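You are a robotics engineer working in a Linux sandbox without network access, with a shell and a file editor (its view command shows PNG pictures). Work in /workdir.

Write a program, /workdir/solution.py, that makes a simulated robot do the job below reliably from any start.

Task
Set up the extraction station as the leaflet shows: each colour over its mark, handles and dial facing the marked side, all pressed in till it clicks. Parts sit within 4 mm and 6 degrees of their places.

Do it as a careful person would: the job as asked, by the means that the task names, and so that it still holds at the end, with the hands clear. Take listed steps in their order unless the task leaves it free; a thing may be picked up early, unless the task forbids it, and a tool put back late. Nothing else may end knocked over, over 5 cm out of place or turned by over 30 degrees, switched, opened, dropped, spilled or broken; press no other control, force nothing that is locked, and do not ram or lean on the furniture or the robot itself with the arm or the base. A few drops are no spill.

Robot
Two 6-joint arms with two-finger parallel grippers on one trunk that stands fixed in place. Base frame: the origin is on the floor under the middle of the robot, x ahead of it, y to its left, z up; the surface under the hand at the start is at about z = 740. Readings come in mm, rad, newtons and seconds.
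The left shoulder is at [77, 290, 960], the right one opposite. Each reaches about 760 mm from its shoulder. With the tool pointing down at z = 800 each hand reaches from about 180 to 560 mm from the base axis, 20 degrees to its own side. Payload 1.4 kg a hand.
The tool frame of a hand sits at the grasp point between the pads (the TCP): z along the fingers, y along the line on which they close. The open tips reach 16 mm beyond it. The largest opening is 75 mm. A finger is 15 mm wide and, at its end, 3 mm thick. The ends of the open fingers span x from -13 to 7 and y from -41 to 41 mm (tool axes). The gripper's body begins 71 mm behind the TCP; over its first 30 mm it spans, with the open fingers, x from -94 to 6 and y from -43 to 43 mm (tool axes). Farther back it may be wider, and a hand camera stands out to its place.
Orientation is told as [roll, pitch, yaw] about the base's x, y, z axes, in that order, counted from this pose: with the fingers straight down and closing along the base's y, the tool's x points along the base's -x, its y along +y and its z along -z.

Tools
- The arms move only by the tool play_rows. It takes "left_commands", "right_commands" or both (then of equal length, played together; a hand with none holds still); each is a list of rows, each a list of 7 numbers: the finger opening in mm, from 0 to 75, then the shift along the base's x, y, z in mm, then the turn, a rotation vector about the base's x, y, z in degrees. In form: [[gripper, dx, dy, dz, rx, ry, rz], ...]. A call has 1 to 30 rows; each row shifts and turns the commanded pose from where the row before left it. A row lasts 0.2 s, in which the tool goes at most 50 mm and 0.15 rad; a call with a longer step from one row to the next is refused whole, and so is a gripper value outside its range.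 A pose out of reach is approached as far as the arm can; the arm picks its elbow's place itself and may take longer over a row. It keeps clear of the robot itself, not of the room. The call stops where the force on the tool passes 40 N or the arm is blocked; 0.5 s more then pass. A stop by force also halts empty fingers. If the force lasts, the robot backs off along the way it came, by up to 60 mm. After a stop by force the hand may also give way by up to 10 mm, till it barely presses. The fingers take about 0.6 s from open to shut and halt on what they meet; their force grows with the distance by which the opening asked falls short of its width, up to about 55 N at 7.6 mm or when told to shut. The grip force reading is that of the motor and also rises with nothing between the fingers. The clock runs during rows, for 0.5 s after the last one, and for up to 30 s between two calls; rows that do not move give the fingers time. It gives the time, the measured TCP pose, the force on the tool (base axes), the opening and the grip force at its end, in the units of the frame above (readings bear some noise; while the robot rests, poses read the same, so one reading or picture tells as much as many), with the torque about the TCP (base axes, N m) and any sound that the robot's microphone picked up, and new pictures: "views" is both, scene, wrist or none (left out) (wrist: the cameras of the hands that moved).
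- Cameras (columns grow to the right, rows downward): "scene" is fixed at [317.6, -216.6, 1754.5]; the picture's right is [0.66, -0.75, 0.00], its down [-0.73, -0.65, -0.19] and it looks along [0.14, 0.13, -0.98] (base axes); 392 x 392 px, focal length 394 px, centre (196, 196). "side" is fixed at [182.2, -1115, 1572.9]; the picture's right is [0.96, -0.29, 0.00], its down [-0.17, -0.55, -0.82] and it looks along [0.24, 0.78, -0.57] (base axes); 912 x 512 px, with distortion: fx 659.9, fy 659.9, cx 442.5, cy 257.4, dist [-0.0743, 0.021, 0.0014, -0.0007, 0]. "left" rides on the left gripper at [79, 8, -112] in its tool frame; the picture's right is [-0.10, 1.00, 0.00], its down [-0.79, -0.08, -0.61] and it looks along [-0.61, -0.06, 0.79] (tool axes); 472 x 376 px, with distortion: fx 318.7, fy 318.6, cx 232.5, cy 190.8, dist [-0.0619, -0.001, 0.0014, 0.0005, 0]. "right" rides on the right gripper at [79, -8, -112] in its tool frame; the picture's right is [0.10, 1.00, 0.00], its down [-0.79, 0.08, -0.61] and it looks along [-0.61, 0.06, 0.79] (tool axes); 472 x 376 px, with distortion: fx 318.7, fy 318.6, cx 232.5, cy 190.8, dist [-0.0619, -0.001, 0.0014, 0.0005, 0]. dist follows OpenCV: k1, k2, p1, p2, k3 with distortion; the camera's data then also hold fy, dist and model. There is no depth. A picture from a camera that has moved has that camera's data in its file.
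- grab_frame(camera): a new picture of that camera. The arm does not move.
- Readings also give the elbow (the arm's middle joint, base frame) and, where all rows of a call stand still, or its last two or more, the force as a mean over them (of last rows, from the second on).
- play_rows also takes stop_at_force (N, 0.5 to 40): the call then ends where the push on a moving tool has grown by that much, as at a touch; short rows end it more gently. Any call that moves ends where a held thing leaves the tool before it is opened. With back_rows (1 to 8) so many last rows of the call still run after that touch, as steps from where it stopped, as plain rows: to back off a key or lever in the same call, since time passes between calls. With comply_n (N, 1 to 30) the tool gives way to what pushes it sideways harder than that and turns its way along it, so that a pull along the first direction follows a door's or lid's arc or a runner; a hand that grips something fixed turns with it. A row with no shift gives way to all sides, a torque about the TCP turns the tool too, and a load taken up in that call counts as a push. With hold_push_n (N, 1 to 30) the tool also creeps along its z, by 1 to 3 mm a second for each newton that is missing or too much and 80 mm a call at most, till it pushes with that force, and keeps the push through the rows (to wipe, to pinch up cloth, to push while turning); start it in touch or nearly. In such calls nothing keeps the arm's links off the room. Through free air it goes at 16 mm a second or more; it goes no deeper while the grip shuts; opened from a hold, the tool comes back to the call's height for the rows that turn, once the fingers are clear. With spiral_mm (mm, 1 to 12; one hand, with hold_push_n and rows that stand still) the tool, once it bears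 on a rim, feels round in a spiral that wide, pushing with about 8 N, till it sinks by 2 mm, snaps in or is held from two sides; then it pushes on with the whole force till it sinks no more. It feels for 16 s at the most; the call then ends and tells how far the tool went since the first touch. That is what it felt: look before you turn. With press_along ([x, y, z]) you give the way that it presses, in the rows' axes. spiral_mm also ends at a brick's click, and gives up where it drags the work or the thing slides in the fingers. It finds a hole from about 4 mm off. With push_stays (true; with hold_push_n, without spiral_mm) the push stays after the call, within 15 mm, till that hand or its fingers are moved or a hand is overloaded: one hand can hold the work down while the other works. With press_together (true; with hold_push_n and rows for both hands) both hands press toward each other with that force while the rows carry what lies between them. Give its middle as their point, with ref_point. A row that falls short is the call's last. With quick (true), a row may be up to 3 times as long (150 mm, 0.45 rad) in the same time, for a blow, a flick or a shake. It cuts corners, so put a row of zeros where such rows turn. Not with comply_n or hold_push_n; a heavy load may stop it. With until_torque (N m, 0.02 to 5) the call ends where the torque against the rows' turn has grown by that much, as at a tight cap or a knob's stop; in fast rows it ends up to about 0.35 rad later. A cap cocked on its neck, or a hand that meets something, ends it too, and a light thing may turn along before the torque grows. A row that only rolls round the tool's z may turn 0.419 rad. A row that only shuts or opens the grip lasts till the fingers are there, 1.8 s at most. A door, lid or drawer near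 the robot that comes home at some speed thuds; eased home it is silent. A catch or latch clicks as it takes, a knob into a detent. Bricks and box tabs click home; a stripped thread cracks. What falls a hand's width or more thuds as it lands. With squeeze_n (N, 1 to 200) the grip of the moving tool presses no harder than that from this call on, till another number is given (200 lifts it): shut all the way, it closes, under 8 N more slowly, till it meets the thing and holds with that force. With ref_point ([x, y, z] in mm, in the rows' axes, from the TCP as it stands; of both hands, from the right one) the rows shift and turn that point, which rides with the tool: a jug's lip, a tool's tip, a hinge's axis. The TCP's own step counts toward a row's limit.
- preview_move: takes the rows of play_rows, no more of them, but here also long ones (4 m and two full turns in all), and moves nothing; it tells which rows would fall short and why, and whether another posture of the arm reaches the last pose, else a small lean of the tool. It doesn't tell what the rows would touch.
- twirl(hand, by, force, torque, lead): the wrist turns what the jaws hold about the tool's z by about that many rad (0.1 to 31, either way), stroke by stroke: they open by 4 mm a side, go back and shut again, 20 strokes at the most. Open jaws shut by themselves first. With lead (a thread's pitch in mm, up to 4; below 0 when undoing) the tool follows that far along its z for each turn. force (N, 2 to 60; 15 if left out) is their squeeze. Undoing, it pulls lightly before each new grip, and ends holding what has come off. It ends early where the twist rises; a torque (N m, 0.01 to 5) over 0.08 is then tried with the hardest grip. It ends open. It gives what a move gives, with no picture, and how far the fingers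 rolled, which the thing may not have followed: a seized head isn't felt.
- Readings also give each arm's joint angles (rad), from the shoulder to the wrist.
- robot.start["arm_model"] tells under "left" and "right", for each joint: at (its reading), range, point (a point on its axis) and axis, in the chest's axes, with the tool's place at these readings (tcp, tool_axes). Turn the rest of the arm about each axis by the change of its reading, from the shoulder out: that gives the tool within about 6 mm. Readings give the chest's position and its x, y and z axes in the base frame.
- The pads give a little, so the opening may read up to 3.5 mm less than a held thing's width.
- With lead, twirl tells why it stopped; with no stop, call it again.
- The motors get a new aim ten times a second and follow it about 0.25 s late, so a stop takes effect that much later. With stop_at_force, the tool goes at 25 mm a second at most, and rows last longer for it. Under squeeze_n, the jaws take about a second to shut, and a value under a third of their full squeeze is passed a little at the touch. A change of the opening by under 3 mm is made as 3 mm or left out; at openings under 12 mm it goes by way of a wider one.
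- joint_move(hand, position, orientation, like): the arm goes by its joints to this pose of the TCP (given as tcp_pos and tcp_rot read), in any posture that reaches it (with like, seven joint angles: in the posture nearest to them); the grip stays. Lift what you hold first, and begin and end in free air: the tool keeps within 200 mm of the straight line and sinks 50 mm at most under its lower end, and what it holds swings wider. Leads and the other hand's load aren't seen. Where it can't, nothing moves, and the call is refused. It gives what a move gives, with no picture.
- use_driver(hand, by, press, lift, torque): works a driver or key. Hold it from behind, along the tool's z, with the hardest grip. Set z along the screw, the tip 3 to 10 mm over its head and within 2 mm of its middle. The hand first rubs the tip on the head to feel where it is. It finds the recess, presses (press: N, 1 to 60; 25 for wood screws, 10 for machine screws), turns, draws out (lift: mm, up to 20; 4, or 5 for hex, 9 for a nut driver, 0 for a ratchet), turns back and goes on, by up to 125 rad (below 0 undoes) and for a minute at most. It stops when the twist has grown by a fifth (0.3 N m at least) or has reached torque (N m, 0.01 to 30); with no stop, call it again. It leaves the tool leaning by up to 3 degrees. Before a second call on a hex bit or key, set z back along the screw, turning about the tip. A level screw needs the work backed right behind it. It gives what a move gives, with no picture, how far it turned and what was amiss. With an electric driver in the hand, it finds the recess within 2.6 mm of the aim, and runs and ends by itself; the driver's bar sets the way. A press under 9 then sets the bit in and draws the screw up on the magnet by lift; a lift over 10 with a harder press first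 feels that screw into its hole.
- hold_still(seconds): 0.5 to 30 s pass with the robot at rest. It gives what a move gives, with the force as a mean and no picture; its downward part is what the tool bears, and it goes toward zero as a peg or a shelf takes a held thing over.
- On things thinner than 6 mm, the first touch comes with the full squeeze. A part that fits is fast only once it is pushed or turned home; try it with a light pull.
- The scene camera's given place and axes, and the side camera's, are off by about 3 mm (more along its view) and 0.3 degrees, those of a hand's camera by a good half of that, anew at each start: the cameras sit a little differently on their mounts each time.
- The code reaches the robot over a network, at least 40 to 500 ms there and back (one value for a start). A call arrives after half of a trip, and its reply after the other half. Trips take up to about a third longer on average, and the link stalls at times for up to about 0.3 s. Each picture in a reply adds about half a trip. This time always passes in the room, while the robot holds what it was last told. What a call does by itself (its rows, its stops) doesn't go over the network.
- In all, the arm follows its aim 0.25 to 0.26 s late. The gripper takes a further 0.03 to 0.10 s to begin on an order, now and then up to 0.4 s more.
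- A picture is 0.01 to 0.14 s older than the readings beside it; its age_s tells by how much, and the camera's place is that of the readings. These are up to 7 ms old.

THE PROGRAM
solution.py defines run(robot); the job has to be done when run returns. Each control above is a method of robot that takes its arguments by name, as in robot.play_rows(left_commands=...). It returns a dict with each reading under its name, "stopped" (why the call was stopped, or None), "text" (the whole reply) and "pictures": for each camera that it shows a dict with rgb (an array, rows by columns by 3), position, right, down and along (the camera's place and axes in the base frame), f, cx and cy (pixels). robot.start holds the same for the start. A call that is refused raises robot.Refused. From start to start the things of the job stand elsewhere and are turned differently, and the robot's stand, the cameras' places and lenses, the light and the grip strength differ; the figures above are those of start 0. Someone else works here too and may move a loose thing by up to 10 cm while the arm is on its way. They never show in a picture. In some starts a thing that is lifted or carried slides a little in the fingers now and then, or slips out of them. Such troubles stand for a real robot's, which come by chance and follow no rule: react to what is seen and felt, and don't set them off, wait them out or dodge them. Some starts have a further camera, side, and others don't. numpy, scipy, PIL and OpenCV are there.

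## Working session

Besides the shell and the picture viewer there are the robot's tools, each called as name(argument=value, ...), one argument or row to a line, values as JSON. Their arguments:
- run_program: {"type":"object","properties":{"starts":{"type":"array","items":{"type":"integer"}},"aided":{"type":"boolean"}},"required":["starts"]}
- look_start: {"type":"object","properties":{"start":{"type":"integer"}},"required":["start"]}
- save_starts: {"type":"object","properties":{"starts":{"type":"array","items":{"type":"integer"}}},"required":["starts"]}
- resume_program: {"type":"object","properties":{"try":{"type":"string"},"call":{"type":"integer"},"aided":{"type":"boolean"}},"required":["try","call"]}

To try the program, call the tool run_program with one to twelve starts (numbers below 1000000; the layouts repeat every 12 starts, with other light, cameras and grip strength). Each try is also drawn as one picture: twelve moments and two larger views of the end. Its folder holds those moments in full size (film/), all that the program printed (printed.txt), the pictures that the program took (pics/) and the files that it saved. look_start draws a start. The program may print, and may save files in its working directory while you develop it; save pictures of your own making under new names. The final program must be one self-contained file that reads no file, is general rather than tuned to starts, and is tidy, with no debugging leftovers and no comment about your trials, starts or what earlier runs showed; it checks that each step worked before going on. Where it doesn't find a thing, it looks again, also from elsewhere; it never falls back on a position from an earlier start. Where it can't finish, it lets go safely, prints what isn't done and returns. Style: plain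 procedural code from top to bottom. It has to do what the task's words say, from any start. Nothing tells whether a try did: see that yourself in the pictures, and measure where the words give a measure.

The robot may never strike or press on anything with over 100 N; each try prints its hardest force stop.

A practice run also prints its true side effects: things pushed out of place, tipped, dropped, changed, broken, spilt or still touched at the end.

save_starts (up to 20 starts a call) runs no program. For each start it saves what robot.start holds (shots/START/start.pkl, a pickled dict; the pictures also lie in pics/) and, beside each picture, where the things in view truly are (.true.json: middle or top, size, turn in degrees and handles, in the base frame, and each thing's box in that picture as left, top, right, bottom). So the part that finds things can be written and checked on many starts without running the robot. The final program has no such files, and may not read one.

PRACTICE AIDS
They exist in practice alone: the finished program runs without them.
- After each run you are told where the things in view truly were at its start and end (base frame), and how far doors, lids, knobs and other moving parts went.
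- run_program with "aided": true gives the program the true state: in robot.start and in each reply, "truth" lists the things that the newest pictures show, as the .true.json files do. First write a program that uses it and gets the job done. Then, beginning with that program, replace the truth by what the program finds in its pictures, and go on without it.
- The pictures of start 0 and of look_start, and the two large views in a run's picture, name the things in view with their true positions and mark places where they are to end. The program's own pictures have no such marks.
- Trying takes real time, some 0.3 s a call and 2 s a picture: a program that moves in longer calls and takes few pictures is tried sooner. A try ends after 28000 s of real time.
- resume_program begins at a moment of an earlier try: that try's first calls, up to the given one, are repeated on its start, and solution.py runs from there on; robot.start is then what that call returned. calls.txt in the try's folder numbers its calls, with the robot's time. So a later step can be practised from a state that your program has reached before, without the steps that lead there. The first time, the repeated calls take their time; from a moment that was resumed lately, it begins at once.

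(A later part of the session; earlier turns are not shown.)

```bash
cd /workdir && cat src/a_vision.py src/b_models.py
```

```text
"""Sets up the extraction station: rack, tubes, top, stopcocks, cartridges, gauge.

Poses are 4 x 4 matrices in mm. A thing's frame has its origin under its middle, X toward the
blue end and Z up; marks, handles and dial face its -Y. An arm's readings are off by some degrees,
so each arm keeps its own map of the things and works from what its camera sees from close by.
"""
from itertools import permutations

import cv2
import numpy as np
from scipy.ndimage import map_coordinates
from scipy.spatial.transform import Rotation

X, Y, Z = np.eye(3)
RED, YELLOW, BLUE, COLOUR, LIGHT, DARK, EDGE = range(7)
COLOURS = ('red', 'yellow', 'blue')
STATIONS = (-48, 0, 48)
BENCH = 740.0
inv, norm = np.linalg.inv, np.linalg.norm


# ---------------------------------------------------------------- geometry

def unit(v):
    return v / (norm(v, axis=-1, keepdims=True) + 1e-12)


def turn(v):
    return Rotation.from_rotvec(v).as_matrix()


def frame(p=(0, 0, 0), R=np.eye(3)):
    T = np.eye(4)
    T[:3, :3], T[:3, 3] = R, p
    return T


def flat(p, yaw=0.0):
    return frame(p, turn(Z * np.radians(yaw)))


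def apply(T, p):
    return np.asarray(p, float) @ T[:3, :3].T + T[:3, 3]


def heading(T):
    return np.degrees(np.arctan2(T[1, 0], T[0, 0]))


def twist(A, B):
    """The shift and the turn, in base axes, that lead from pose A to pose B."""
    return np.r_[B[:3, 3] - A[:3, 3], Rotation.from_matrix(B[:3, :3] @ A[:3, :3].T).as_rotvec()]


def twisted(T, d):
    return frame(T[:3, 3] + d[:3], turn(d[3:]) @ T[:3, :3])


def corners(lo, hi):
    return np.array([(x, y, z) for x in (lo[0], hi[0]) for y in (lo[1], hi[1]) for z in (lo[2], hi[2])], float)


# ---------------------------------------------------------------- pictures

def make_view(picture):
    rgb = picture['rgb'].astype(np.float32)
    r, g, b = np.moveaxis(rgb, 2, 0)
    hues = [r - np.maximum(g, b), np.minimum(r, g) - b, b - np.maximum(r, g)]
    light = .7 * r + .3 * g
    axes = np.array([picture['right'], picture['down'], picture['along']], float).T
    return dict(T=frame(picture['position'], Rotation.from_matrix(axes).as_matrix()),
                rgb=picture['rgb'],  #DBG
                f=np.array([picture['f'], picture.get('fy', picture['f'])]),
                c=np.array([picture['cx'], picture['cy']]),
                dist=np.array(picture.get('dist', np.zeros(5)), float),
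                maps=np.array(hues + [np.max(hues, 0), light, -light, light]),
                value=rgb.max(2), free=np.ones(light.shape, np.uint8))


def project(view, p):
    c = apply(inv(view['T']), p)
    z = np.maximum(c[..., 2], 1.0)
    x, y = np.clip(c[..., 0] / z, -1.3, 1.3), np.clip(c[..., 1] / z, -1.3, 1.3)
    k1, k2, p1, p2, k3 = view['dist']
    r = x * x + y * y
    s = 1 + r * (k1 + r * (k2 + r * k3))
    u = x * s + 2 * p1 * x * y + p2 * (r + 2 * x * x)
    v = y * s + 2 * p2 * x * y + p1 * (r + 2 * y * y)
    return np.stack([u, v], -1) * view['f'] + view['c']


def in_sight(view, uv):
    h, w = view['free'].shape
    u, v = np.round(uv[..., 0]).astype(int), np.round(uv[..., 1]).astype(int)
    return (u > 2) & (u < w - 3) & (v > 2) & (v < h - 3) & (view['free'][v.clip(0, h - 1), u.clip(0, w - 1)] > 0)


def covered(view, bodies, margin=3):
    """The view without what lies behind these convex bodies, each given by its corners."""
    free = view['free'].copy()
    for body in bodies:
        hull = cv2.convexHull(np.round(project(view, body)).astype(np.int32))
        cv2.fillConvexPoly(free, hull, 0)
        cv2.polylines(free, [hull], True, 0, 2 * margin)
    return dict(view, free=free)


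def gripper_bodies(H, opening):
    tip = [(7.5, 0, 16), (7.5, 1.5, 16), (-6, 0, 17), (8, 6.2, -13), (8, 0, -13), (-24, 0, -13)]
    root = tip[3:] + [(8, 23.4, -54), (8, 25, -70), (8, 0, -70), (-50, 0, -44)]
    bodies = [(np.array(part) + Y * opening / 2) * [1, side, 1] for part in (tip, root) for side in (-1, 1)]
    return [apply(H, body) for body in bodies + [corners((-20, -60, -80), (8, 60, -58))]]


# ---------------------------------------------------------------- contours
# A contour point is a row: place (3), tangent (3), the way to the side on which its channel
# reads higher (3), channel, shown. A model gives, for an eye in its frame, such rows and the
# solids that may hide them: boxes (low, high) and upright cylinders (x, y, radius, z0, z1).

def contour(p, tangent, inward, channel, shown=True):
    k = len(p)
    return np.column_stack([p, np.broadcast_to(tangent, (k, 3)), np.broadcast_to(inward, (k, 3)),
                            np.full(k, channel), np.broadcast_to(shown, k)])


def line(a, b, inward, channel, shown=True, k=8):
    a, b = np.array(a, float), np.array(b, float)
    return contour(a + np.outer((np.arange(k) + 1) / (k + 1), b - a), unit(b - a), inward, channel, shown)


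def spokes(k, axis=Z):
    t = (np.arange(k) + .5) * 2 * np.pi / k
    return np.outer(np.cos(t), X) + np.outer(np.sin(t), np.cross(axis, X))


def circle(centre, r, side, channel, k=24, axis=Z, shown=True):
    e = spokes(k, axis)
    return contour(centre + r * e, np.cross(axis, e), side * e, channel, shown)


def rim(eye, centre, r, up, channel, half=1, k=20):
    """The near (half 1) or far (half -1) arc of a circle round an upright cylinder."""
    e = spokes(k)
    return contour(centre + r * e, np.cross(Z, e), up * Z, channel, half * (e @ unit((eye - centre) * [1, 1, 0])) > .3)


def flanks(eye, foot, r, z0, z1, channel, k=6):
    """The two straight outlines of an upright cylinder."""
    d = (eye - foot) * [1, 1, 0]
    s = min(r / norm(d), .9)
    sides = [s * unit(d) + side * np.sqrt(1 - s * s) * np.cross(Z, unit(d)) for side in (-1, 1)]
    return np.vstack([line(foot + r * e + z0 * Z, foot + r * e + z1 * Z, -e, channel, k=k) for e in sides])


def outline(eye, lo, hi, channel, trim=0.0, k=10):
    """The level edges of a box that bound it as seen from the eye."""
    box, out = np.array([lo, hi], float), []
    for axis, side in ((0, -1), (0, 1), (1, -1), (1, 1)):
        a, b, inward = box[1].copy(), box[1].copy(), -side * np.eye(3)[axis]
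        a[axis] = b[axis] = box[(side + 1) // 2, axis]
        a[1 - axis], b[1 - axis] = box[0, 1 - axis] + trim, box[1, 1 - axis] - trim
        if side * (eye[axis] - a[axis]) > 0:
            a[2], b[2], inward = box[0, 2], box[0, 2], Z
        out.append(line(a, b, inward, channel, k=k))
    return np.vstack(out)


def joined(*pieces):
    """One model made of several, each given as (model, place)."""
    def model(eye):
        rows, solids = [], []
        for piece, place in pieces:
            place = np.array(place, float)
            c, s = piece(eye - place)
            rows.append(c + np.r_[place, np.zeros(8)])
            solids += [b + (place if len(b) == 2 else place[[0, 1, 0, 2, 2]] * [1, 1, 0, 1, 1]) for b in map(np.array, s)]
        return np.vstack(rows), solids
    return model


def obstacle(model):
    """A model that only hides things."""
    return lambda eye: (np.zeros((0, 11)), model(eye)[1])


def hidden(eye, p, solids):
    d = eye - p + 1e-9
    length, out = norm(d, axis=1), np.zeros(len(p), bool)
    for solid in solids:
        if len(solid) == 2:
            a, b = (solid[0] - p) / d, (solid[1] - p) / d
            t0, t1 = np.minimum(a, b).max(1), np.maximum(a, b).min(1)
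        else:
            x, y, r, z0, z1 = solid
            o, dd = p[:, :2] - [x, y], (d[:, :2] ** 2).sum(1)
            mid = -(o * d[:, :2]).sum(1) / dd
            half = np.sqrt(np.maximum(mid ** 2 - ((o ** 2).sum(1) - r * r) / dd, 0))
            a, b = (z0 - p[:, 2]) / d[:, 2], (z1 - p[:, 2]) / d[:, 2]
            t0, t1 = np.maximum(mid - half, np.minimum(a, b)), np.minimum(mid + half, np.maximum(a, b))
        out |= (t0 < 1) & ((t1 > t0) & (t0 * length > 3) | ((t1 - np.maximum(t0, 0)) * length > 6))
    return out


# ---------------------------------------------------------------- fitting

def find_edges(view, model, T, reach):
    """Looks across the model's contours, up to reach pixels, for the steps that they should show."""
    eye = apply(inv(T), view['T'][:3, 3])
    c, solids = model(eye)
    c = c[c[:, 10] > 0]
    uv = project(view, apply(T, c[:, :3]))
    along = unit(project(view, apply(T, c[:, :3] + .1 * c[:, 3:6])) - uv)
    across = along[:, ::-1] * [1, -1]
    side = ((project(view, apply(T, c[:, :3] + c[:, 6:9])) - uv) * across).sum(1)
    keep = in_sight(view, uv) & (np.abs(side) > .1) & ~hidden(eye, c[:, :3], solids)
    c, uv, along, across = c[keep], uv[keep], along[keep], (across * np.sign(side)[:, None])[keep]
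    s = np.arange(-reach - 1.5, reach + 1.51, .5)
    grid = uv[:, None, None] + s[:, None, None] * across[:, None, None] + np.c_[[-1, 0, 1]] * along[:, None, None]
    channel = np.broadcast_to(c[:, 9, None, None], grid.shape[:3])
    profile = map_coordinates(view['maps'], [channel, grid[..., 1], grid[..., 0]], order=1, mode='nearest').mean(2)
    level = map_coordinates(view['value'], [grid[:, 2:-2, 1, 1], grid[:, 2:-2, 1, 0]], order=1, mode='nearest')
    step = (profile[:, 4:] + profile[:, 3:-1] - profile[:, 1:-3] - profile[:, :-4]) / 2
    step = np.where(c[:, 9:10] == EDGE, np.abs(step), step)
    contrast, s, i = step / (level + 20), s[2:-2], np.arange(len(c))
    peak = (step[:, 1:-1] >= step[:, :-2]) & (step[:, 1:-1] > step[:, 2:]) & in_sight(view, grid[:, 3:-3, 1])
    k = np.argmax(peak * np.minimum(contrast[:, 1:-1], .25) * np.exp(-.5 * (s[1:-1] / reach) ** 2), 1) + 1
    before, at, after = step[i, k - 1], step[i, k], step[i, k + 1]
    weight = peak[i, k - 1] * np.clip((contrast[i, k] - .03) / .07, 0, 1)
    offset = np.where(weight > 0, s[k] + .25 * (before - after) / np.minimum(before - 2 * at + after, -1e-6), 0)
    return c[:, :3], uv + offset[:, None] * across, across, weight


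def fit(view, model, T0, spread=(25, 25, 25, 6, 6, 15), reaches=(11, 8, 5, 3, 2, 2), pivot=(0, 0, 0)):
    """Moves the model from T0 onto the picture's edges; spread (mm, degrees) is how far off T0 may be.

    Gives the pose, the share of the contour points in sight that were met, and their number."""
    def pose(d):
        R = turn(d[3:])
        return T0 @ frame(pivot - R @ pivot + d[:3], R)

    def miss(d):
        return ((project(view, apply(pose(d), points)) - uv) * across).sum(1)

    prior = np.diag(1 / np.r_[spread[:3], np.radians(spread[3:])] ** 2)
    d = np.zeros(6)
    for reach in reaches:
        points, uv, across, weight = find_edges(view, model, pose(d), reach)
        if weight.sum() < 6:
            return T0, 0.0, 0
        for scale in (reach / 2, reach / 3, reach / 4):
            e = miss(d)
            A = np.array([(miss(d + h) - e) / h.sum() for h in np.diag([.01] * 3 + [1e-4] * 3)]).T
            w = weight / (1 + (e / scale) ** 2) ** 2 / scale ** 2
            d = d - np.linalg.solve(A.T @ (A * w[:, None]) + prior, A.T @ (w * e) + prior @ d)
    met = weight * (np.abs(miss(d)) < 1)
    return pose(d), met.mean(), met.sum()


def spot_maps(view):
    """For each channel that spots use, how clearly each free pixel shows it, from 0 to 1."""
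    hues = view['maps'][:LIGHT] / (view['value'] + 20)
    hues = (hues - np.median(hues, axis=(1, 2), keepdims=True).clip(0) - .1) / .15
    dark = (.8 - view['maps'][LIGHT] / np.median(view['maps'][LIGHT][view['free'] > 0])) / .15
    return {channel: (np.clip(m, 0, 1) * view['free']).astype(np.float32)
            for channel, m in [*enumerate(hues), (DARK, dark)]}


def spread_out(layer, channel, sigma):
    layer = cv2.GaussianBlur(layer, (0, 0), sigma)
    return layer if channel == DARK else np.sqrt(np.minimum(layer, .4) / .4)


def aligned(view, spots, T, span=30):
    """T, moved by up to span mm across the line of sight to where its spots look most right."""
    maps = spot_maps(view)
    scale = view['f'][0] / max(apply(inv(view['T']), T[:3, 3])[2], 50)
    ticks = np.linspace(-span, span, 41) * scale
    du, dv = np.meshgrid(ticks, ticks)
    layers = {channel: spread_out(maps[channel], channel, 6 * scale) for channel in {spot[3] for spot in spots}}
    score = 0
    for x, y, z, channel, weight in spots:
        u, v = project(view, apply(T, (x, y, z)))
        score = score + weight * map_coordinates(layers[channel], [v + dv, u + du], order=1)
    k = np.argmax(score)
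    return frame(view['T'][:3, :3] @ [du.flat[k], dv.flat[k], 0] / scale) @ T


def search(view, spots, centre, span, level, count):
    """Upright poses round a centre at which a thing's spots (x, y, z, channel, weight) look right."""
    cell, pad = 3.0, 45
    n = int(span / cell)
    ticks = np.arange(-n - pad, n + pad + 1) * cell
    gx, gy = np.meshgrid(centre[0] + ticks, centre[1] + ticks, indexing='ij')
    maps = spot_maps(view)
    found = []
    for floor in (level - 22, level, level + 22):
        layers = {}
        for z, channel in {spot[2:4] for spot in spots}:
            uv = project(view, np.dstack([gx, gy, np.full_like(gx, floor + z)])).astype(np.float32)
            layers[z, channel] = spread_out(cv2.remap(maps[channel], uv[..., 0], uv[..., 1], cv2.INTER_LINEAR), channel, 7 / cell)
        for yaw in range(-180, 180, 6):
            score = 0
            for x, y, z, channel, weight in spots:
                i, j = np.round(apply(flat((0, 0, 0), yaw), (x, y, 0))[:2] / cell).astype(int) + pad
                score = score + weight * layers[z, channel][i:i + 2 * n + 1, j:j + 2 * n + 1]
            for _ in range(2):
                i, j = np.unravel_index(score.argmax(), score.shape)
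                found.append((score[i, j], flat((gx[i + pad, j + pad], gy[i + pad, j + pad], floor), yaw)))
                score[max(i - 15, 0):i + 16, max(j - 15, 0):j + 16] = -9
    poses = []
    for score, T in sorted(found, key=lambda f: -f[0]):
        if score > .9 and len(poses) < count and all(
                norm(twist(T, other) * [1, 1, .3, 0, 0, 100]) > 25 for other in poses):
            poses.append(T)
    return poses


# ---------------------------------------------------------------- the things

PORT = np.array([113, 0, 50.5])


def port_model(eye):
    foot = PORT * [1, 1, 0]
    c = [rim(eye, PORT, 8.5, -1, YELLOW, -1), flanks(eye, foot, 8.5, 41.2, 50.5, YELLOW, 3),
         rim(eye, foot + 41.2 * Z, 8.5, 1, YELLOW),
         circle(PORT - 1.5 * Z, 3.3, -1, DARK, 12, shown=spokes(12) @ unit((eye - PORT) * [1, 1, 0]) < 0),
         outline(eye, (84, -11.5, 23.8), (125, 11.5, 41.1), DARK, 2, 6)]
    return np.vstack(c), [(113, 0, 8.5, 41.2, 47.6), ((84, -11.5, 23.8), (125, 11.5, 41.1))]


def tank_model(eye):
    port, solids = port_model(eye)
    c = [port, outline(eye, (-84, -42, 2), (84, 42, 92), EDGE, 2, 8)]
    for colour, x in enumerate(STATIONS):
        x0, x1, y, z0, z1 = x - 12.1, x + 12.1, -42.2, 9.4, 22
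        c += [line((x0, y, z0), (x1, y, z0), Z, colour), line((x0, y, z1), (x1, y, z1), -Z, colour),
              line((x0, y, z0), (x0, y, z1), X, colour, k=5), line((x1, y, z0), (x1, y, z1), -X, colour, k=5)]
    c += [circle(np.array([x, y, .5]), 7, -1, DARK, 12) for x in (-74, 74) for y in (-33, 33)]
    a, b = np.array([-108, 0, 33]), np.array([-90, 0, 33])
    e = unit(np.cross(X, eye - a))
    c += [line(a + side * 3.6 * e, b + side * 3.6 * e, -side * e, YELLOW, k=6) for side in (-1, 1)]
    return np.vstack(c), solids


def rack_model(eye):
    c = [outline(eye, (-72.5, -25, 36.7), (72.5, 25, 42.2), LIGHT, 9), outline(eye, (-76.5, -34, 0), (76.5, 34, 5), LIGHT, 9)]
    for colour, x in enumerate(STATIONS):
        centre = np.array([x, 0, 42.2])
        c += [circle(centre, 13, -1, colour, 32), circle(centre, 9.2, 1, colour, 32)]
    for foot in (-24 * X, 24 * X):
        c += [flanks(eye, foot, 5.8, 44, 76, DARK), rim(eye, foot + 42.2 * Z, 5.8, 1, DARK, k=12),
              rim(eye, foot + 80 * Z, 4.6, -1, DARK, -1, k=12)]
    return np.vstack(c), [(-24, 0, 6.3, 42.2, 80), (24, 0, 6.3, 42.2, 80), ((-72.5, -25, 36.7), (72.5, 25, 42.2)),
                          ((-72, -20, 4), (-66, 20, 41)), ((66, -20, 4), (72, 20, 41))]


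def top_model(eye):
    c = [outline(eye, (-85, -43, 12), (85, 43, 20), LIGHT, 6)]
    for colour, x in enumerate(STATIONS):
        centre = np.array([x, 0, 37])
        c += [circle(centre, 11.3, -1, colour, 32), circle(centre, 7.4, 1, colour, 32), circle(centre, 3, -1, DARK, 12)]
    for side in (-1, 1):
        c += [line((-68, 13 * side, 37), (68, 13 * side, 37), -side * Y, LIGHT, side * eye[1] > 30),
              line((-79, 43 * side, 20), (79, 43 * side, 20), -side * Y, LIGHT, side * eye[1] > 90)]
        peg = np.array([72 * side, 30 * np.sign(eye[1]), 0])
        for angle in (-1, 1):
            e = turn(angle * Z) @ unit((eye - peg) * [1, 1, 0])
            c.append(line(peg + 2.2 * e, peg + 5.3 * e + 4 * Z, -e, DARK, k=7))
    return np.vstack(c), [((-68, -13, 20), (68, 13, 37)), ((-84, -42, 13), (84, 42, 19))]


def block_model(eye):
    return outline(eye, (-66, -88, 0), (66, 88, 26), DARK, 8, 16), [((-65, -87, 1), (65, 87, 25.5))]


def band(eye, r, z0, z1, colour, k=6):
    return np.vstack([flanks(eye, 0 * Z, r, z0, z1, colour, k), rim(eye, z0 * Z, r, 1, colour)])


def tube_model(eye, colour):
    return np.vstack([band(eye, 8.1, 52.4, 70, colour), rim(eye, 70 * Z, 8.1, -1, colour),
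                      flanks(eye, 0 * Z, 8.1, 14, 50, LIGHT)]), [(0, 0, 8.2, 8, 75)]


def cartridge_model(eye, colour):
    return np.vstack([band(eye, 7.8, 42.3, 57.9, colour), rim(eye, 57.9 * Z, 7.8, -1, colour),
                      circle(66 * Z, 6.4, 1, LIGHT, 16), rim(eye, 66 * Z, 9.3, -1, LIGHT, -1),
                      flanks(eye, 0 * Z, 7.6, 9, 42, LIGHT, 10), rim(eye, 8.5 * Z, 7.6, 1, LIGHT)]), [(0, 0, 7.5, 9, 63)]


def stopcock_model(eye, colour):
    lo, hi = np.array([-2.1, -15.8, 9.4]), np.array([2.1, -10.2, 26.5])
    c = [band(eye, 6.9, 26.5, 34.7, colour, 4), rim(eye, 34.7 * Z, 6.9, -1, colour, -1), outline(eye, lo, hi, colour, .5, 3)]
    for p in corners(lo, hi)[::2]:
        out = np.sign(p - (lo + hi) / 2) * [1, 1, 0]
        facing = out * (eye - p) > 0
        c.append(line(p, p + Z * 17.1, -unit(out), colour, facing[0] != facing[1], 5))
    return np.vstack(c), [(0, 0, 6.9, 8, 33), (lo, hi)]


def gauge_model(eye, colour):
    centre = 41 * Z
    lean = spokes(32, Y) @ unit(eye - centre)
    return np.vstack([circle(centre - 7.8 * Y, 18, -1, LIGHT, 32, Y, eye[1] < -20),
                      circle(centre + 7.8 * Y, 19.8, -1, DARK, 32, Y, lean * eye[1] < -.15 * abs(eye[1])),
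                      circle(centre - 7.8 * Y, 19.8, -1, DARK, 32, Y, lean * eye[1] > .15 * abs(eye[1])),
                      *[line((7 * side, -4, 9.5), (7 * side, -4, 18), -side * X, YELLOW, k=6) for side in (-1, 1)]
                      ]), [((-16, -7, 30), (16, 7, 52))]


# For each kind of part: its model, radius and length; over its foot, the height of its colour and of
# the grip; in the stand, its row, its foot's height and its hole's radius; at the station, what takes
# it, its foot's height there, how deep it goes in, how far it may stand proud before it is pressed, and
# the opening with which the fingers leave it.
PARTS = {kind: dict(zip('model r length band grip row foot hole host seat depth proud leave'.split(), values)) for kind, values in dict(
    tube=(tube_model, 8.1, 75, 61, 73, 22, 12, 8.6, 'rack', 4.0, 38, 5, 20),
    stopcock=(stopcock_model, 6.9, 35, 31, 31, -66, 18, 3.0, 'top', 29.0, 8, 5, 34),
    cartridge=(cartridge_model, 7.8, 66, 50, 48, -22, 4, 8.3, 'top', 55.7, 8, 10, 34),
    gauge=(gauge_model, 19.8, 61, 41, 45, 66, 18, 3.3, 'tank', 42.6, 8, 5, 46)).items()}


def part_model(part):
    return lambda eye: part['model'](eye, part['colour'])


def hole_model(part):
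    return lambda eye: (circle((26 - part['foot']) * Z, part['hole'], -1, DARK, 16), [])


def part_corners(part):
    return corners((-part['r'], -part['r'], 0), (part['r'], part['r'], part['length']))


def seat_of(part):
    return np.array([PORT[0] if part['kind'] == 'gauge' else STATIONS[part['colour']], 0, part['seat']])


def full_stock():
    return [dict(spec, kind=kind, colour=COLOUR, at='stand', place=np.array([x, spec['row'], spec['foot']]))
            for kind, spec in PARTS.items() for x in ([0] if kind == 'gauge' else [-44, 0, 44])]


def stand_model(parts):
    return joined((block_model, 0 * Z), *[((part_model if p['at'] == 'stand' else hole_model)(p), p['place']) for p in parts])


def stand_spots(parts):
    spots = [(*p['place'][:2], p['foot'] + p['band'], p['colour'], .5) for p in parts if p['at'] == 'stand' and p['kind'] != 'gauge']
    spots += [(x, y, 20, DARK, .25) for x in (-58, -22, 22, 58) for y in (-80, -44, 0, 44, 80)]
    return spots + [(x, y, 20, DARK, -.15) for x in (-84, 84) for y in (-60, 0, 60)] + [
        (x, y, 20, DARK, -.15) for x in (-40, 0, 40) for y in (-115, 110)]


def ring_spots(y, z):
    return [(x, y, z, colour, 1) for colour, x in enumerate(STATIONS)]
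```

```bash
cd /workdir && cat src/c_arm.py src/d_debug.py build.py summ.py show.py raw.py lib.py
```

```text
# ---------------------------------------------------------------- the arms
# The joints are springs with friction: each trails its aim by LAG, on the side it came from.
# Every path is therefore aimed that much ahead, and a push is made by aiming past the stop.

JOINTS = [0, 1, 3, 4, 5, 6]
LAG = np.array([6, 13, 12, 9, 7, 10]) * 1e-3  # rad
STIFFNESS = np.array([80, 80, 80, 10, 10, 10]) * 1e3  # N mm per rad
DOWN = np.diag([-1., 1, -1])
SIDE = dict(left=1, right=-1)
S = {}  # the robot, its last reply, and under each hand's name that arm's state


class Trouble(Exception):
    """A step can't be finished."""


def tool(p, pitch, yaw):
    """A hand at p whose fingers lean by pitch toward the heading yaw."""
    return frame(p, Rotation.from_euler('yz', [-pitch, yaw], degrees=True).as_matrix() @ DOWN)


def raised(T, height):
    return frame(Z * height) @ T


def reading(hand):
    reply = S['reply']
    return frame(reply[hand + '_tcp_pos'], Rotation.from_euler('xyz', reply[hand + '_tcp_rot']).as_matrix() @ DOWN)


def pose(hand):
    """The hand's reading, with the lean taken out that its camera has shown it to have."""
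    return twisted(reading(hand), np.r_[0, 0, 0, S[hand]['skew']])


def as_read(hand, T):
    return twisted(T, np.r_[0, 0, 0, -S[hand]['skew']])


def angles(hand):
    return np.array(S['reply'][hand + '_joint angles'])[JOINTS]


def width(hand):
    return S['reply'][hand + '_width']


def chain(hand, q):
    """The tool's pose and Jacobian at these joint angles."""
    model, T, axes, points = S[hand]['model'], S['chest'], [], []
    for j, angle in zip(JOINTS, q):
        axis, point = unit(np.array(model['axis'][j])), np.array(model['point'][j])
        axes.append(T[:3, :3] @ axis)
        points.append(apply(T, point))
        R = turn(axis * (angle - model['at'][j]))
        T = T @ frame(point - R @ point, R)
    T = T @ frame(model['tcp'], Rotation.from_matrix(np.array(model['tool_axes']).T).as_matrix())
    return T, np.hstack([np.cross(axes, T[:3, 3] - np.array(points)), axes]).T


def solve(hand, T, q=None):
    """Joint angles and Jacobian for a pose, and whether the arm gets there with room to spare."""
    low, high = np.array(S[hand]['model']['range'])[JOINTS].T
    q, scale = angles(hand) if q is None else q, np.array([1, 1, 1, 200, 200, 200])
    for _ in range(40):
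        at, J = chain(hand, q)
        e, A = twist(at, as_read(hand, T)) * scale, J * scale[:, None]
        if norm(e) < .02:
            break
        step = np.linalg.solve(A.T @ A + 30 * np.eye(6), A.T @ e)
        q = np.clip(q + step * min(1, .3 / np.abs(step).max()), low, high)
    return q, J, norm(e) < 1 and np.all(q > low + [.05, .05, .5, .05, .05, .05]) and np.all(q < high - .05)


def within_reach(hand, T):
    """T, drawn toward the shoulder as far as it takes for the arm to get there."""
    inward = unit((apply(S['chest'], S[hand]['model']['point'][0]) - T[:3, 3]) * [1, 1, 0])
    return next((near for near in (frame(k * inward) @ T for k in range(0, 120, 10)) if solve(hand, near)[2]), T)


def call(name, **arguments):
    try:
        S['reply'] = getattr(S['robot'], name)(**arguments)
    except S['robot'].Refused as refusal:
        raise Trouble('a move was refused (%s)' % refusal)
    S['snapped'] |= 'heard: snap' in S['reply']['text']
    dbg_call(name, arguments)  #DBG
    return S['reply']


def jump(hand, T):
    """Goes a short way by the joints, which also makes the arm's aim known."""
    T = as_read(hand, T)
    rot = Rotation.from_matrix(T[:3, :3] @ DOWN).as_euler('xyz')
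    call('joint_move', hand=hand, position=T[:3, 3].tolist(), orientation=rot.tolist(), like=list(S['reply'][hand + '_joint angles']))
    S[hand].update(aim=T, lag=np.zeros(6))


def aim_at(hand, T, J, longest=48):
    """The rows that take the aim to where it holds the hand at T, with the force that it is to bring to bear."""
    arm = S[hand]
    wrench = np.r_[arm['force'], np.cross(T[:3, :3] @ arm['lever'], arm['force'])]
    aim = twisted(as_read(hand, T), arm['bias'] + J @ (arm['lag'] + J.T @ wrench / STIFFNESS))
    step, arm['aim'] = twist(arm['aim'], aim), aim
    n = int(max(norm(step[:3]) / longest, norm(step[3:]) / min(.145, longest / 150))) + 1
    return [[float(arm['opening']), *(step[:3] / n).tolist(), *np.degrees(step[3:] / n).tolist()]] * n


def path(hand, legs):
    """The rows that lead straight through the legs, each a pose and a pace in mm per row."""
    arm, rows, start = S[hand], [], pose(hand)
    q = solve(hand, start)[0]
    for goal, pace in legs:
        d = twist(start, goal)
        n = int(max(norm(d[:3]) / pace, norm(d[3:]) / min(.12, pace / 150))) + 1
        for k in range(1, n + 1):
            T, before = twisted(start, d * k / n), q
            q, J, _ = solve(hand, T, q)
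            arm['lag'] = np.where(np.abs(q - before) > .003 / n, np.sign(q - before) * LAG, arm['lag'])
            rows += aim_at(hand, T, J)
        start = goal
    return rows


def bearing(hand, T, force, lever=None, pace=8):
    """The rows after which a hand resting at T bears on a point of its frame with this force."""
    S[hand].update(force=np.array(force, float), lever=S[hand]['lever'] if lever is None else lever)
    return aim_at(hand, T, solve(hand, T)[1], pace)


def play(hand, rows):
    """Plays the rows, and sees to it that they were played out and that the hand still has its load."""
    arm = S[hand]
    for k in range(0, len(rows), 30):
        reply = call('play_rows', **{hand + '_commands': rows[k:k + 30]})
        halt = reply['stopped'] or 'out of reach' in reply['text'] and 'the %s hand fell short' % hand
        if halt or arm['load'] and width(hand) < arm['gripped'] - 4:
            arm.update(aim=reading(hand), lag=np.zeros(6))
            call('hold_still', seconds=.5)
            if arm['load'] and width(hand) < arm['gripped'] - 4:
                halt = 'it slipped out of the %s hand' % hand
                dbg('SLIP at', pose(hand)[:3, 3], tn(arm['load']))  #DBG
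                arm.update(load=None, force=0 * Z)
            jump(hand, pose(hand))
            raise Trouble(halt or 'the grip gave way')


def move(hand, *legs):
    play(hand, path(hand, legs))


def grip(hand, opening):
    S[hand]['opening'] = opening
    play(hand, [[float(opening)] + [0.0] * 6] * 2)
    S[hand]['gripped'] = width(hand)


def run_up(hand, T, length=20):
    """Where to start from so that every joint comes to T moving as it would to go on downward."""
    J = solve(hand, T)[1]
    rate = np.linalg.solve(J, [0, 0, -1, 0, 0, 0])
    sign = np.where(np.abs(rate) > 1e-4, np.sign(rate), 1)
    return twisted(T, -J @ (sign * np.maximum(np.abs(rate) * length, .016)))


def settle(hand, T, within=1.5, tries=3):
    """Comes to rest at T, always from the same side, and learns how far off the aim that ends."""
    most = np.array([7, 7, 9, .03, .03, .03])
    for _ in range(tries):
        move(hand, (run_up(hand, T), 25), (T, 7))
        e = twist(pose(hand), T)
        S[hand]['bias'] = np.clip(S[hand]['bias'] + .8 * e, -most, most)
        dbg('settle', hand, six(e), 'bias', six(S[hand]['bias']))  #DBG
        if norm(e * [1, 1, .4, 40, 40, 20]) < within:
            break


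def snap(hand):
    """A new picture from that hand's camera, without what its fingers hide; H is the hand's pose in it."""
    picture = S['robot'].grab_frame(camera=hand)['pictures'][hand]
    view = make_view(picture)
    H = twisted(view['T'] @ inv(S[hand]['mount']), np.r_[0, 0, 0, S[hand]['skew']])
    view = covered(dict(view, T=H @ frame(-S[hand]['middle'] * Y) @ S[hand]['mount'], H=H), gripper_bodies(H, width(hand)), 5)
    dbg_view(hand, view, picture)  #DBG
    return view


def levelled(hand, H, T):
    """T stands upright in truth, so its lean as seen from H is the hand's: takes it out of both."""
    R = turn(np.cross(T[:3, 2], Z))
    S[hand]['skew'] = Rotation.from_matrix(R @ turn(S[hand]['skew'])).as_rotvec()
    return frame(H[:3, 3] - R @ H[:3, 3], R) @ T


def wake(robot):
    start = robot.start
    if dbg_resume(robot): return  #DBG
    S.update(robot=robot, reply=start, snapped=False, chest=frame(start['chest position'], np.array(start['chest axes']).T))
    for hand in SIDE:
        S[hand] = dict(model=start['arm_model'][hand], mount=inv(reading(hand)) @ make_view(start['pictures'][hand])['T'],
                       aim=reading(hand), lag=np.zeros(6), bias=np.zeros(6), skew=np.zeros(3),
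                       force=np.zeros(3), lever=np.zeros(3), opening=75, middle=0.0, load=None, gripped=0.0)


import pickle, re, os
np.set_printoptions(precision=1, suppress=True, linewidth=220)
LOG = []
DBG = open('dbg.txt', 'w')
import builtins
def print(*a, **k):
    builtins.print(*a, **k)
    if 'file' not in k: builtins.print(*a, file=DBG, flush=True)
def dbg(*a):
    print('[%d %.0fs]' % (len(LOG), S['reply']['time_s']), *[('%.2f' % x if isinstance(x, (float, np.floating)) else x) for x in a], flush=True, file=DBG)
def dbg_call(name, arguments):
    r = S['reply']
    LOG.append(dict(name=name, args=arguments, reply={k: v for k, v in r.items() if k != 'pictures'},
                    state={h: {k: v for k, v in S[h].items() if k in ('aim', 'lag', 'bias', 'skew')} for h in SIDE}))
    extra = [l for l in r['text'].split('\n') if l.strip() and not re.match(r'(left_|right_|time_s|chest |\w+ joints allow)', l)]
    if r['stopped'] or extra: dbg('   !', r['stopped'], extra)
VIEWS = []
def dbg_view(hand, view, picture):
    view['id'] = len(VIEWS)
    ok, jpg = cv2.imencode('.png', picture['rgb'])
    VIEWS.append(dict(hand=hand, picture=dict(picture, rgb=jpg), H=view['H'], T=view['T'], width=width(hand), call=len(LOG), truth=S['reply'].get('truth')))
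def dbg_save():
    pickle.dump((LOG, VIEWS), open('log.pkl', 'wb'))
def truth(name):
    return [(t['centre'], t['yaw'], t['tilt']) for t in S['reply'].get('truth', []) if name in t['name']]
STATE = None
def dbg_resume(robot):
    if STATE is None: return False
    import base64
    S.update(pickle.loads(base64.b64decode(STATE)))
    S.update(robot=robot)
    for p in S['parts']: p.update(PARTS[p['kind']])
    for h in SIDE: S[h].setdefault('bias', np.zeros(6))
    for h in SIDE:
        if isinstance(S[h]['load'], dict): S[h]['load'] = [p for p in S['parts'] if p['at'] == 'hand'][0]
    return True
def dbg_mark(tag):
    pickle.dump(dict({k: v for k, v in S.items() if k not in ('robot',)}, parts=[dict(p, model=None) for p in S['parts']], reply={k: v for k, v in S['reply'].items() if k != 'pictures'}, mark=tag), open('state_%s.pkl' % tag, 'wb'))
    dbg('=====', tag, 'calls so far', len(LOG) + len(VIEWS))
def dbg_fit(view, name, T, share, met):
    VIEWS[view['id']].setdefault('fits', []).append((name, T, share, met, [dict(p, model=None) for p in S['parts']], list(S['done'])))
    dbg('  see #%d' % view['id'], name, T[:3, 3], 'rpy', Rotation.from_matrix(T[:3, :3]).as_euler('xyz', degrees=True), share, int(met))
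def tn(part):
    if isinstance(part, str): return truth(dict(rack='rack', top='tank top', tank='vacuum tank', stand='stand')[part])
    return truth('gauge' if part['kind'] == 'gauge' else COLOURS[part['colour']] + dict(tube=' fraction', stopcock=' stop', cartridge=' sorb')[part['kind']])
def rpy(T): return Rotation.from_matrix(T[:3, :3]).as_euler('xyz', degrees=True)
def six(d): return np.r_[d[:3], np.degrees(d[3:])]
def dbg_skip(step): return step in S['done'] if isinstance(step, str) else step['at'] == step['host']
import sys,re
# build.py main_file [final]
final=len(sys.argv)>2 and sys.argv[2]=='final'
fs=['src/a_vision.py','src/b_models.py','src/c_arm.py']+([] if final else ['src/d_debug.py'])+['src/'+f for f in sys.argv[1].split(',')]
t=''.join(open(f).read() for f in fs)
if not final: t=''.join(l for l in t.splitlines(True) if not l.rstrip().endswith('#FINAL'))
t=t.replace('  #FINAL','')
if final: t=''.join(l for l in t.splitlines(True) if not l.rstrip().endswith('#DBG'))
else: t+='''

_run = run
def run(robot):
    try: _run(robot)
    finally: dbg_save()
'''
if len(sys.argv)>2 and not final:
    import base64
    t=t.replace('STATE = None','STATE = %r'%base64.b64encode(open(sys.argv[2],'rb').read()))
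open('solution.py','w').write(t);compile(t,'solution.py','exec');print(len(t.splitlines()),'lines')
import sys,re,glob
import numpy as np
for d in sys.argv[1:]:
  for f in sorted(glob.glob('runs/%s*/dbg.txt'%d) or glob.glob('runs/%s*/printed.txt'%d)):
    print('=====',f)
    for l in open(f):
        l=l.rstrip()
        if 'follow' in l:
            v=np.array(re.search(r'follow \[(.*?)\]',l).group(1).split(),float)
            if np.abs(v[:3]).max()>.8 or np.abs(v[3:]).max()>1.2: print(l[:200])
        elif re.search(r'\] held \[',l):
            v=np.array(re.search(r'held \[(.*?)\]',l).group(1).split(),float)
            if np.abs(v[:3]).max()>4 or np.abs(v[3:]).max()>2: print(l[:200])
        elif 'sits' in l and 'Trouble' not in l:
            v=np.array(re.search(r'\[([^\[\]]*)\] (0\.\d+|1\.00)',l).group(1).split(),float); sh=float(re.search(r'\] (0\.\d+|1\.00)',l).group(1))
            if np.abs(v[:3]).max()>2 or np.abs(v[3:]).max()>2.5 or sh<.55: print(l[:200])
        elif re.search(r'Trouble|NOT SEEN|MISSED|SLIP| no \w+ in|Not done|set up|tank goal|set down|drawn|Error|Traceback|=====|rel |fallen|lying|found',l) or ' ! ' in l and "['heard: snap']" not in l: print(l[:200])
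from lib import *
# show.py run scale ids...
L,V=runlog(sys.argv[1]);s=float(sys.argv[2]);ims=[]
for i in map(int,sys.argv[3:]):
    v=getview(V[i]);it=[]
    for name,T,sh,met,stock,done in V[i].get('fits',[]):
        S.update(parts=[dict(p,**PARTS[p['kind']]) for p in stock],done=done);it.append((port_model if name=='port' else model_of(name)[0] if isinstance(name,str) else part_model(dict(PARTS[name[0]],colour=name[1])),T))
    im=draw(v,it,s,crop=False);cv2.putText(im,'#%d %s'%(i,V[i]['hand']),(5,25),0,.8,(255,255,0),2);ims.append(im)
sheet(ims)
from lib import *
# raw.py run scale x0 y0 x1 y1 ids...   (upright picture coordinates)
L,V=runlog(sys.argv[1]);s=float(sys.argv[2]);x0,y0,x1,y1=map(int,sys.argv[3:7]);ims=[]
for i in map(int,sys.argv[7:]):
    im=np.ascontiguousarray(getview(V[i])['rgb'][::-1,::-1][y0:y1,x0:x1])
    im=cv2.resize(im,None,fx=s,fy=s,interpolation=cv2.INTER_CUBIC);cv2.putText(im,'#%d'%i,(5,25),0,.8,(255,255,0),2);ims.append(im)
sheet(ims)
import sys,time,json,pickle,glob
dbg_resume=lambda r:False
for _f in ['a_vision','b_models','c_arm','e_steps']: exec(compile(open(f'/workdir/src/{_f}.py').read(),_f,'exec'))
from PIL import Image
np.set_printoptions(precision=1,suppress=True,linewidth=220)
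class _R: start=pickle.load(open('/workdir/shots/0/start.pkl','rb'))
wake(_R)
def runlog(n):
    n=str(n).split('s')
    d=sorted(glob.glob(f'/workdir/runs/{int(n[0]):03d}_*'+('start'+n[1] if len(n)>1 else '')))[0]
    return pickle.load(open(d+'/log.pkl','rb'))
def getview(V):
    p=dict(V['picture']);p['rgb']=cv2.imdecode(p['rgb'],1)
    return covered(dict(make_view(p),T=V['T'],H=V['H']),gripper_bodies(V['H'],V['width']),5)
def draw(v,items,s=3,crop=True,margin=15,mask=False):
    im=v['rgb'].copy()
    if mask: im[v['free']==0,2]|=64
    im=cv2.resize(im,None,fx=s,fy=s,interpolation=cv2.INTER_CUBIC);al=[]
    for model,T in items:
        p,uv,n,w=find_edges(v,model,T,2)
        m=project(v,apply(T,p));al.append(m)
        for a,b,nn,ww in zip(m,uv,n,w):
            ok=ww>0.3 and abs((a-b)@nn)<1
            cv2.circle(im,tuple(np.round(((a+.5)*s-.5)*16).astype(int)),20,(0,255,0) if ok else (255,0,255),-1,cv2.LINE_AA,4)
    al=np.vstack(al) if al else []
    if crop and len(al):
        lo=np.maximum(al.min(0)-margin,0).astype(int)*s;hi=(al.max(0)+margin).astype(int)*s
        im=im[lo[1]:hi[1],lo[0]:hi[0]]
    return np.ascontiguousarray(im[::-1,::-1])
def sheet(ims,out='v/a.png',W=1900):
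    Sh=np.zeros((8000,W,3),np.uint8);x=y=h=0
    for im in ims:
        im=im[:,:W]
        if x+im.shape[1]>W:x=0;y+=h;h=0
        Sh[y:y+im.shape[0],x:x+im.shape[1]]=im;x+=im.shape[1]+4;h=max(h,im.shape[0]+4)
    Image.fromarray(Sh[:y+h]).save(out)
```

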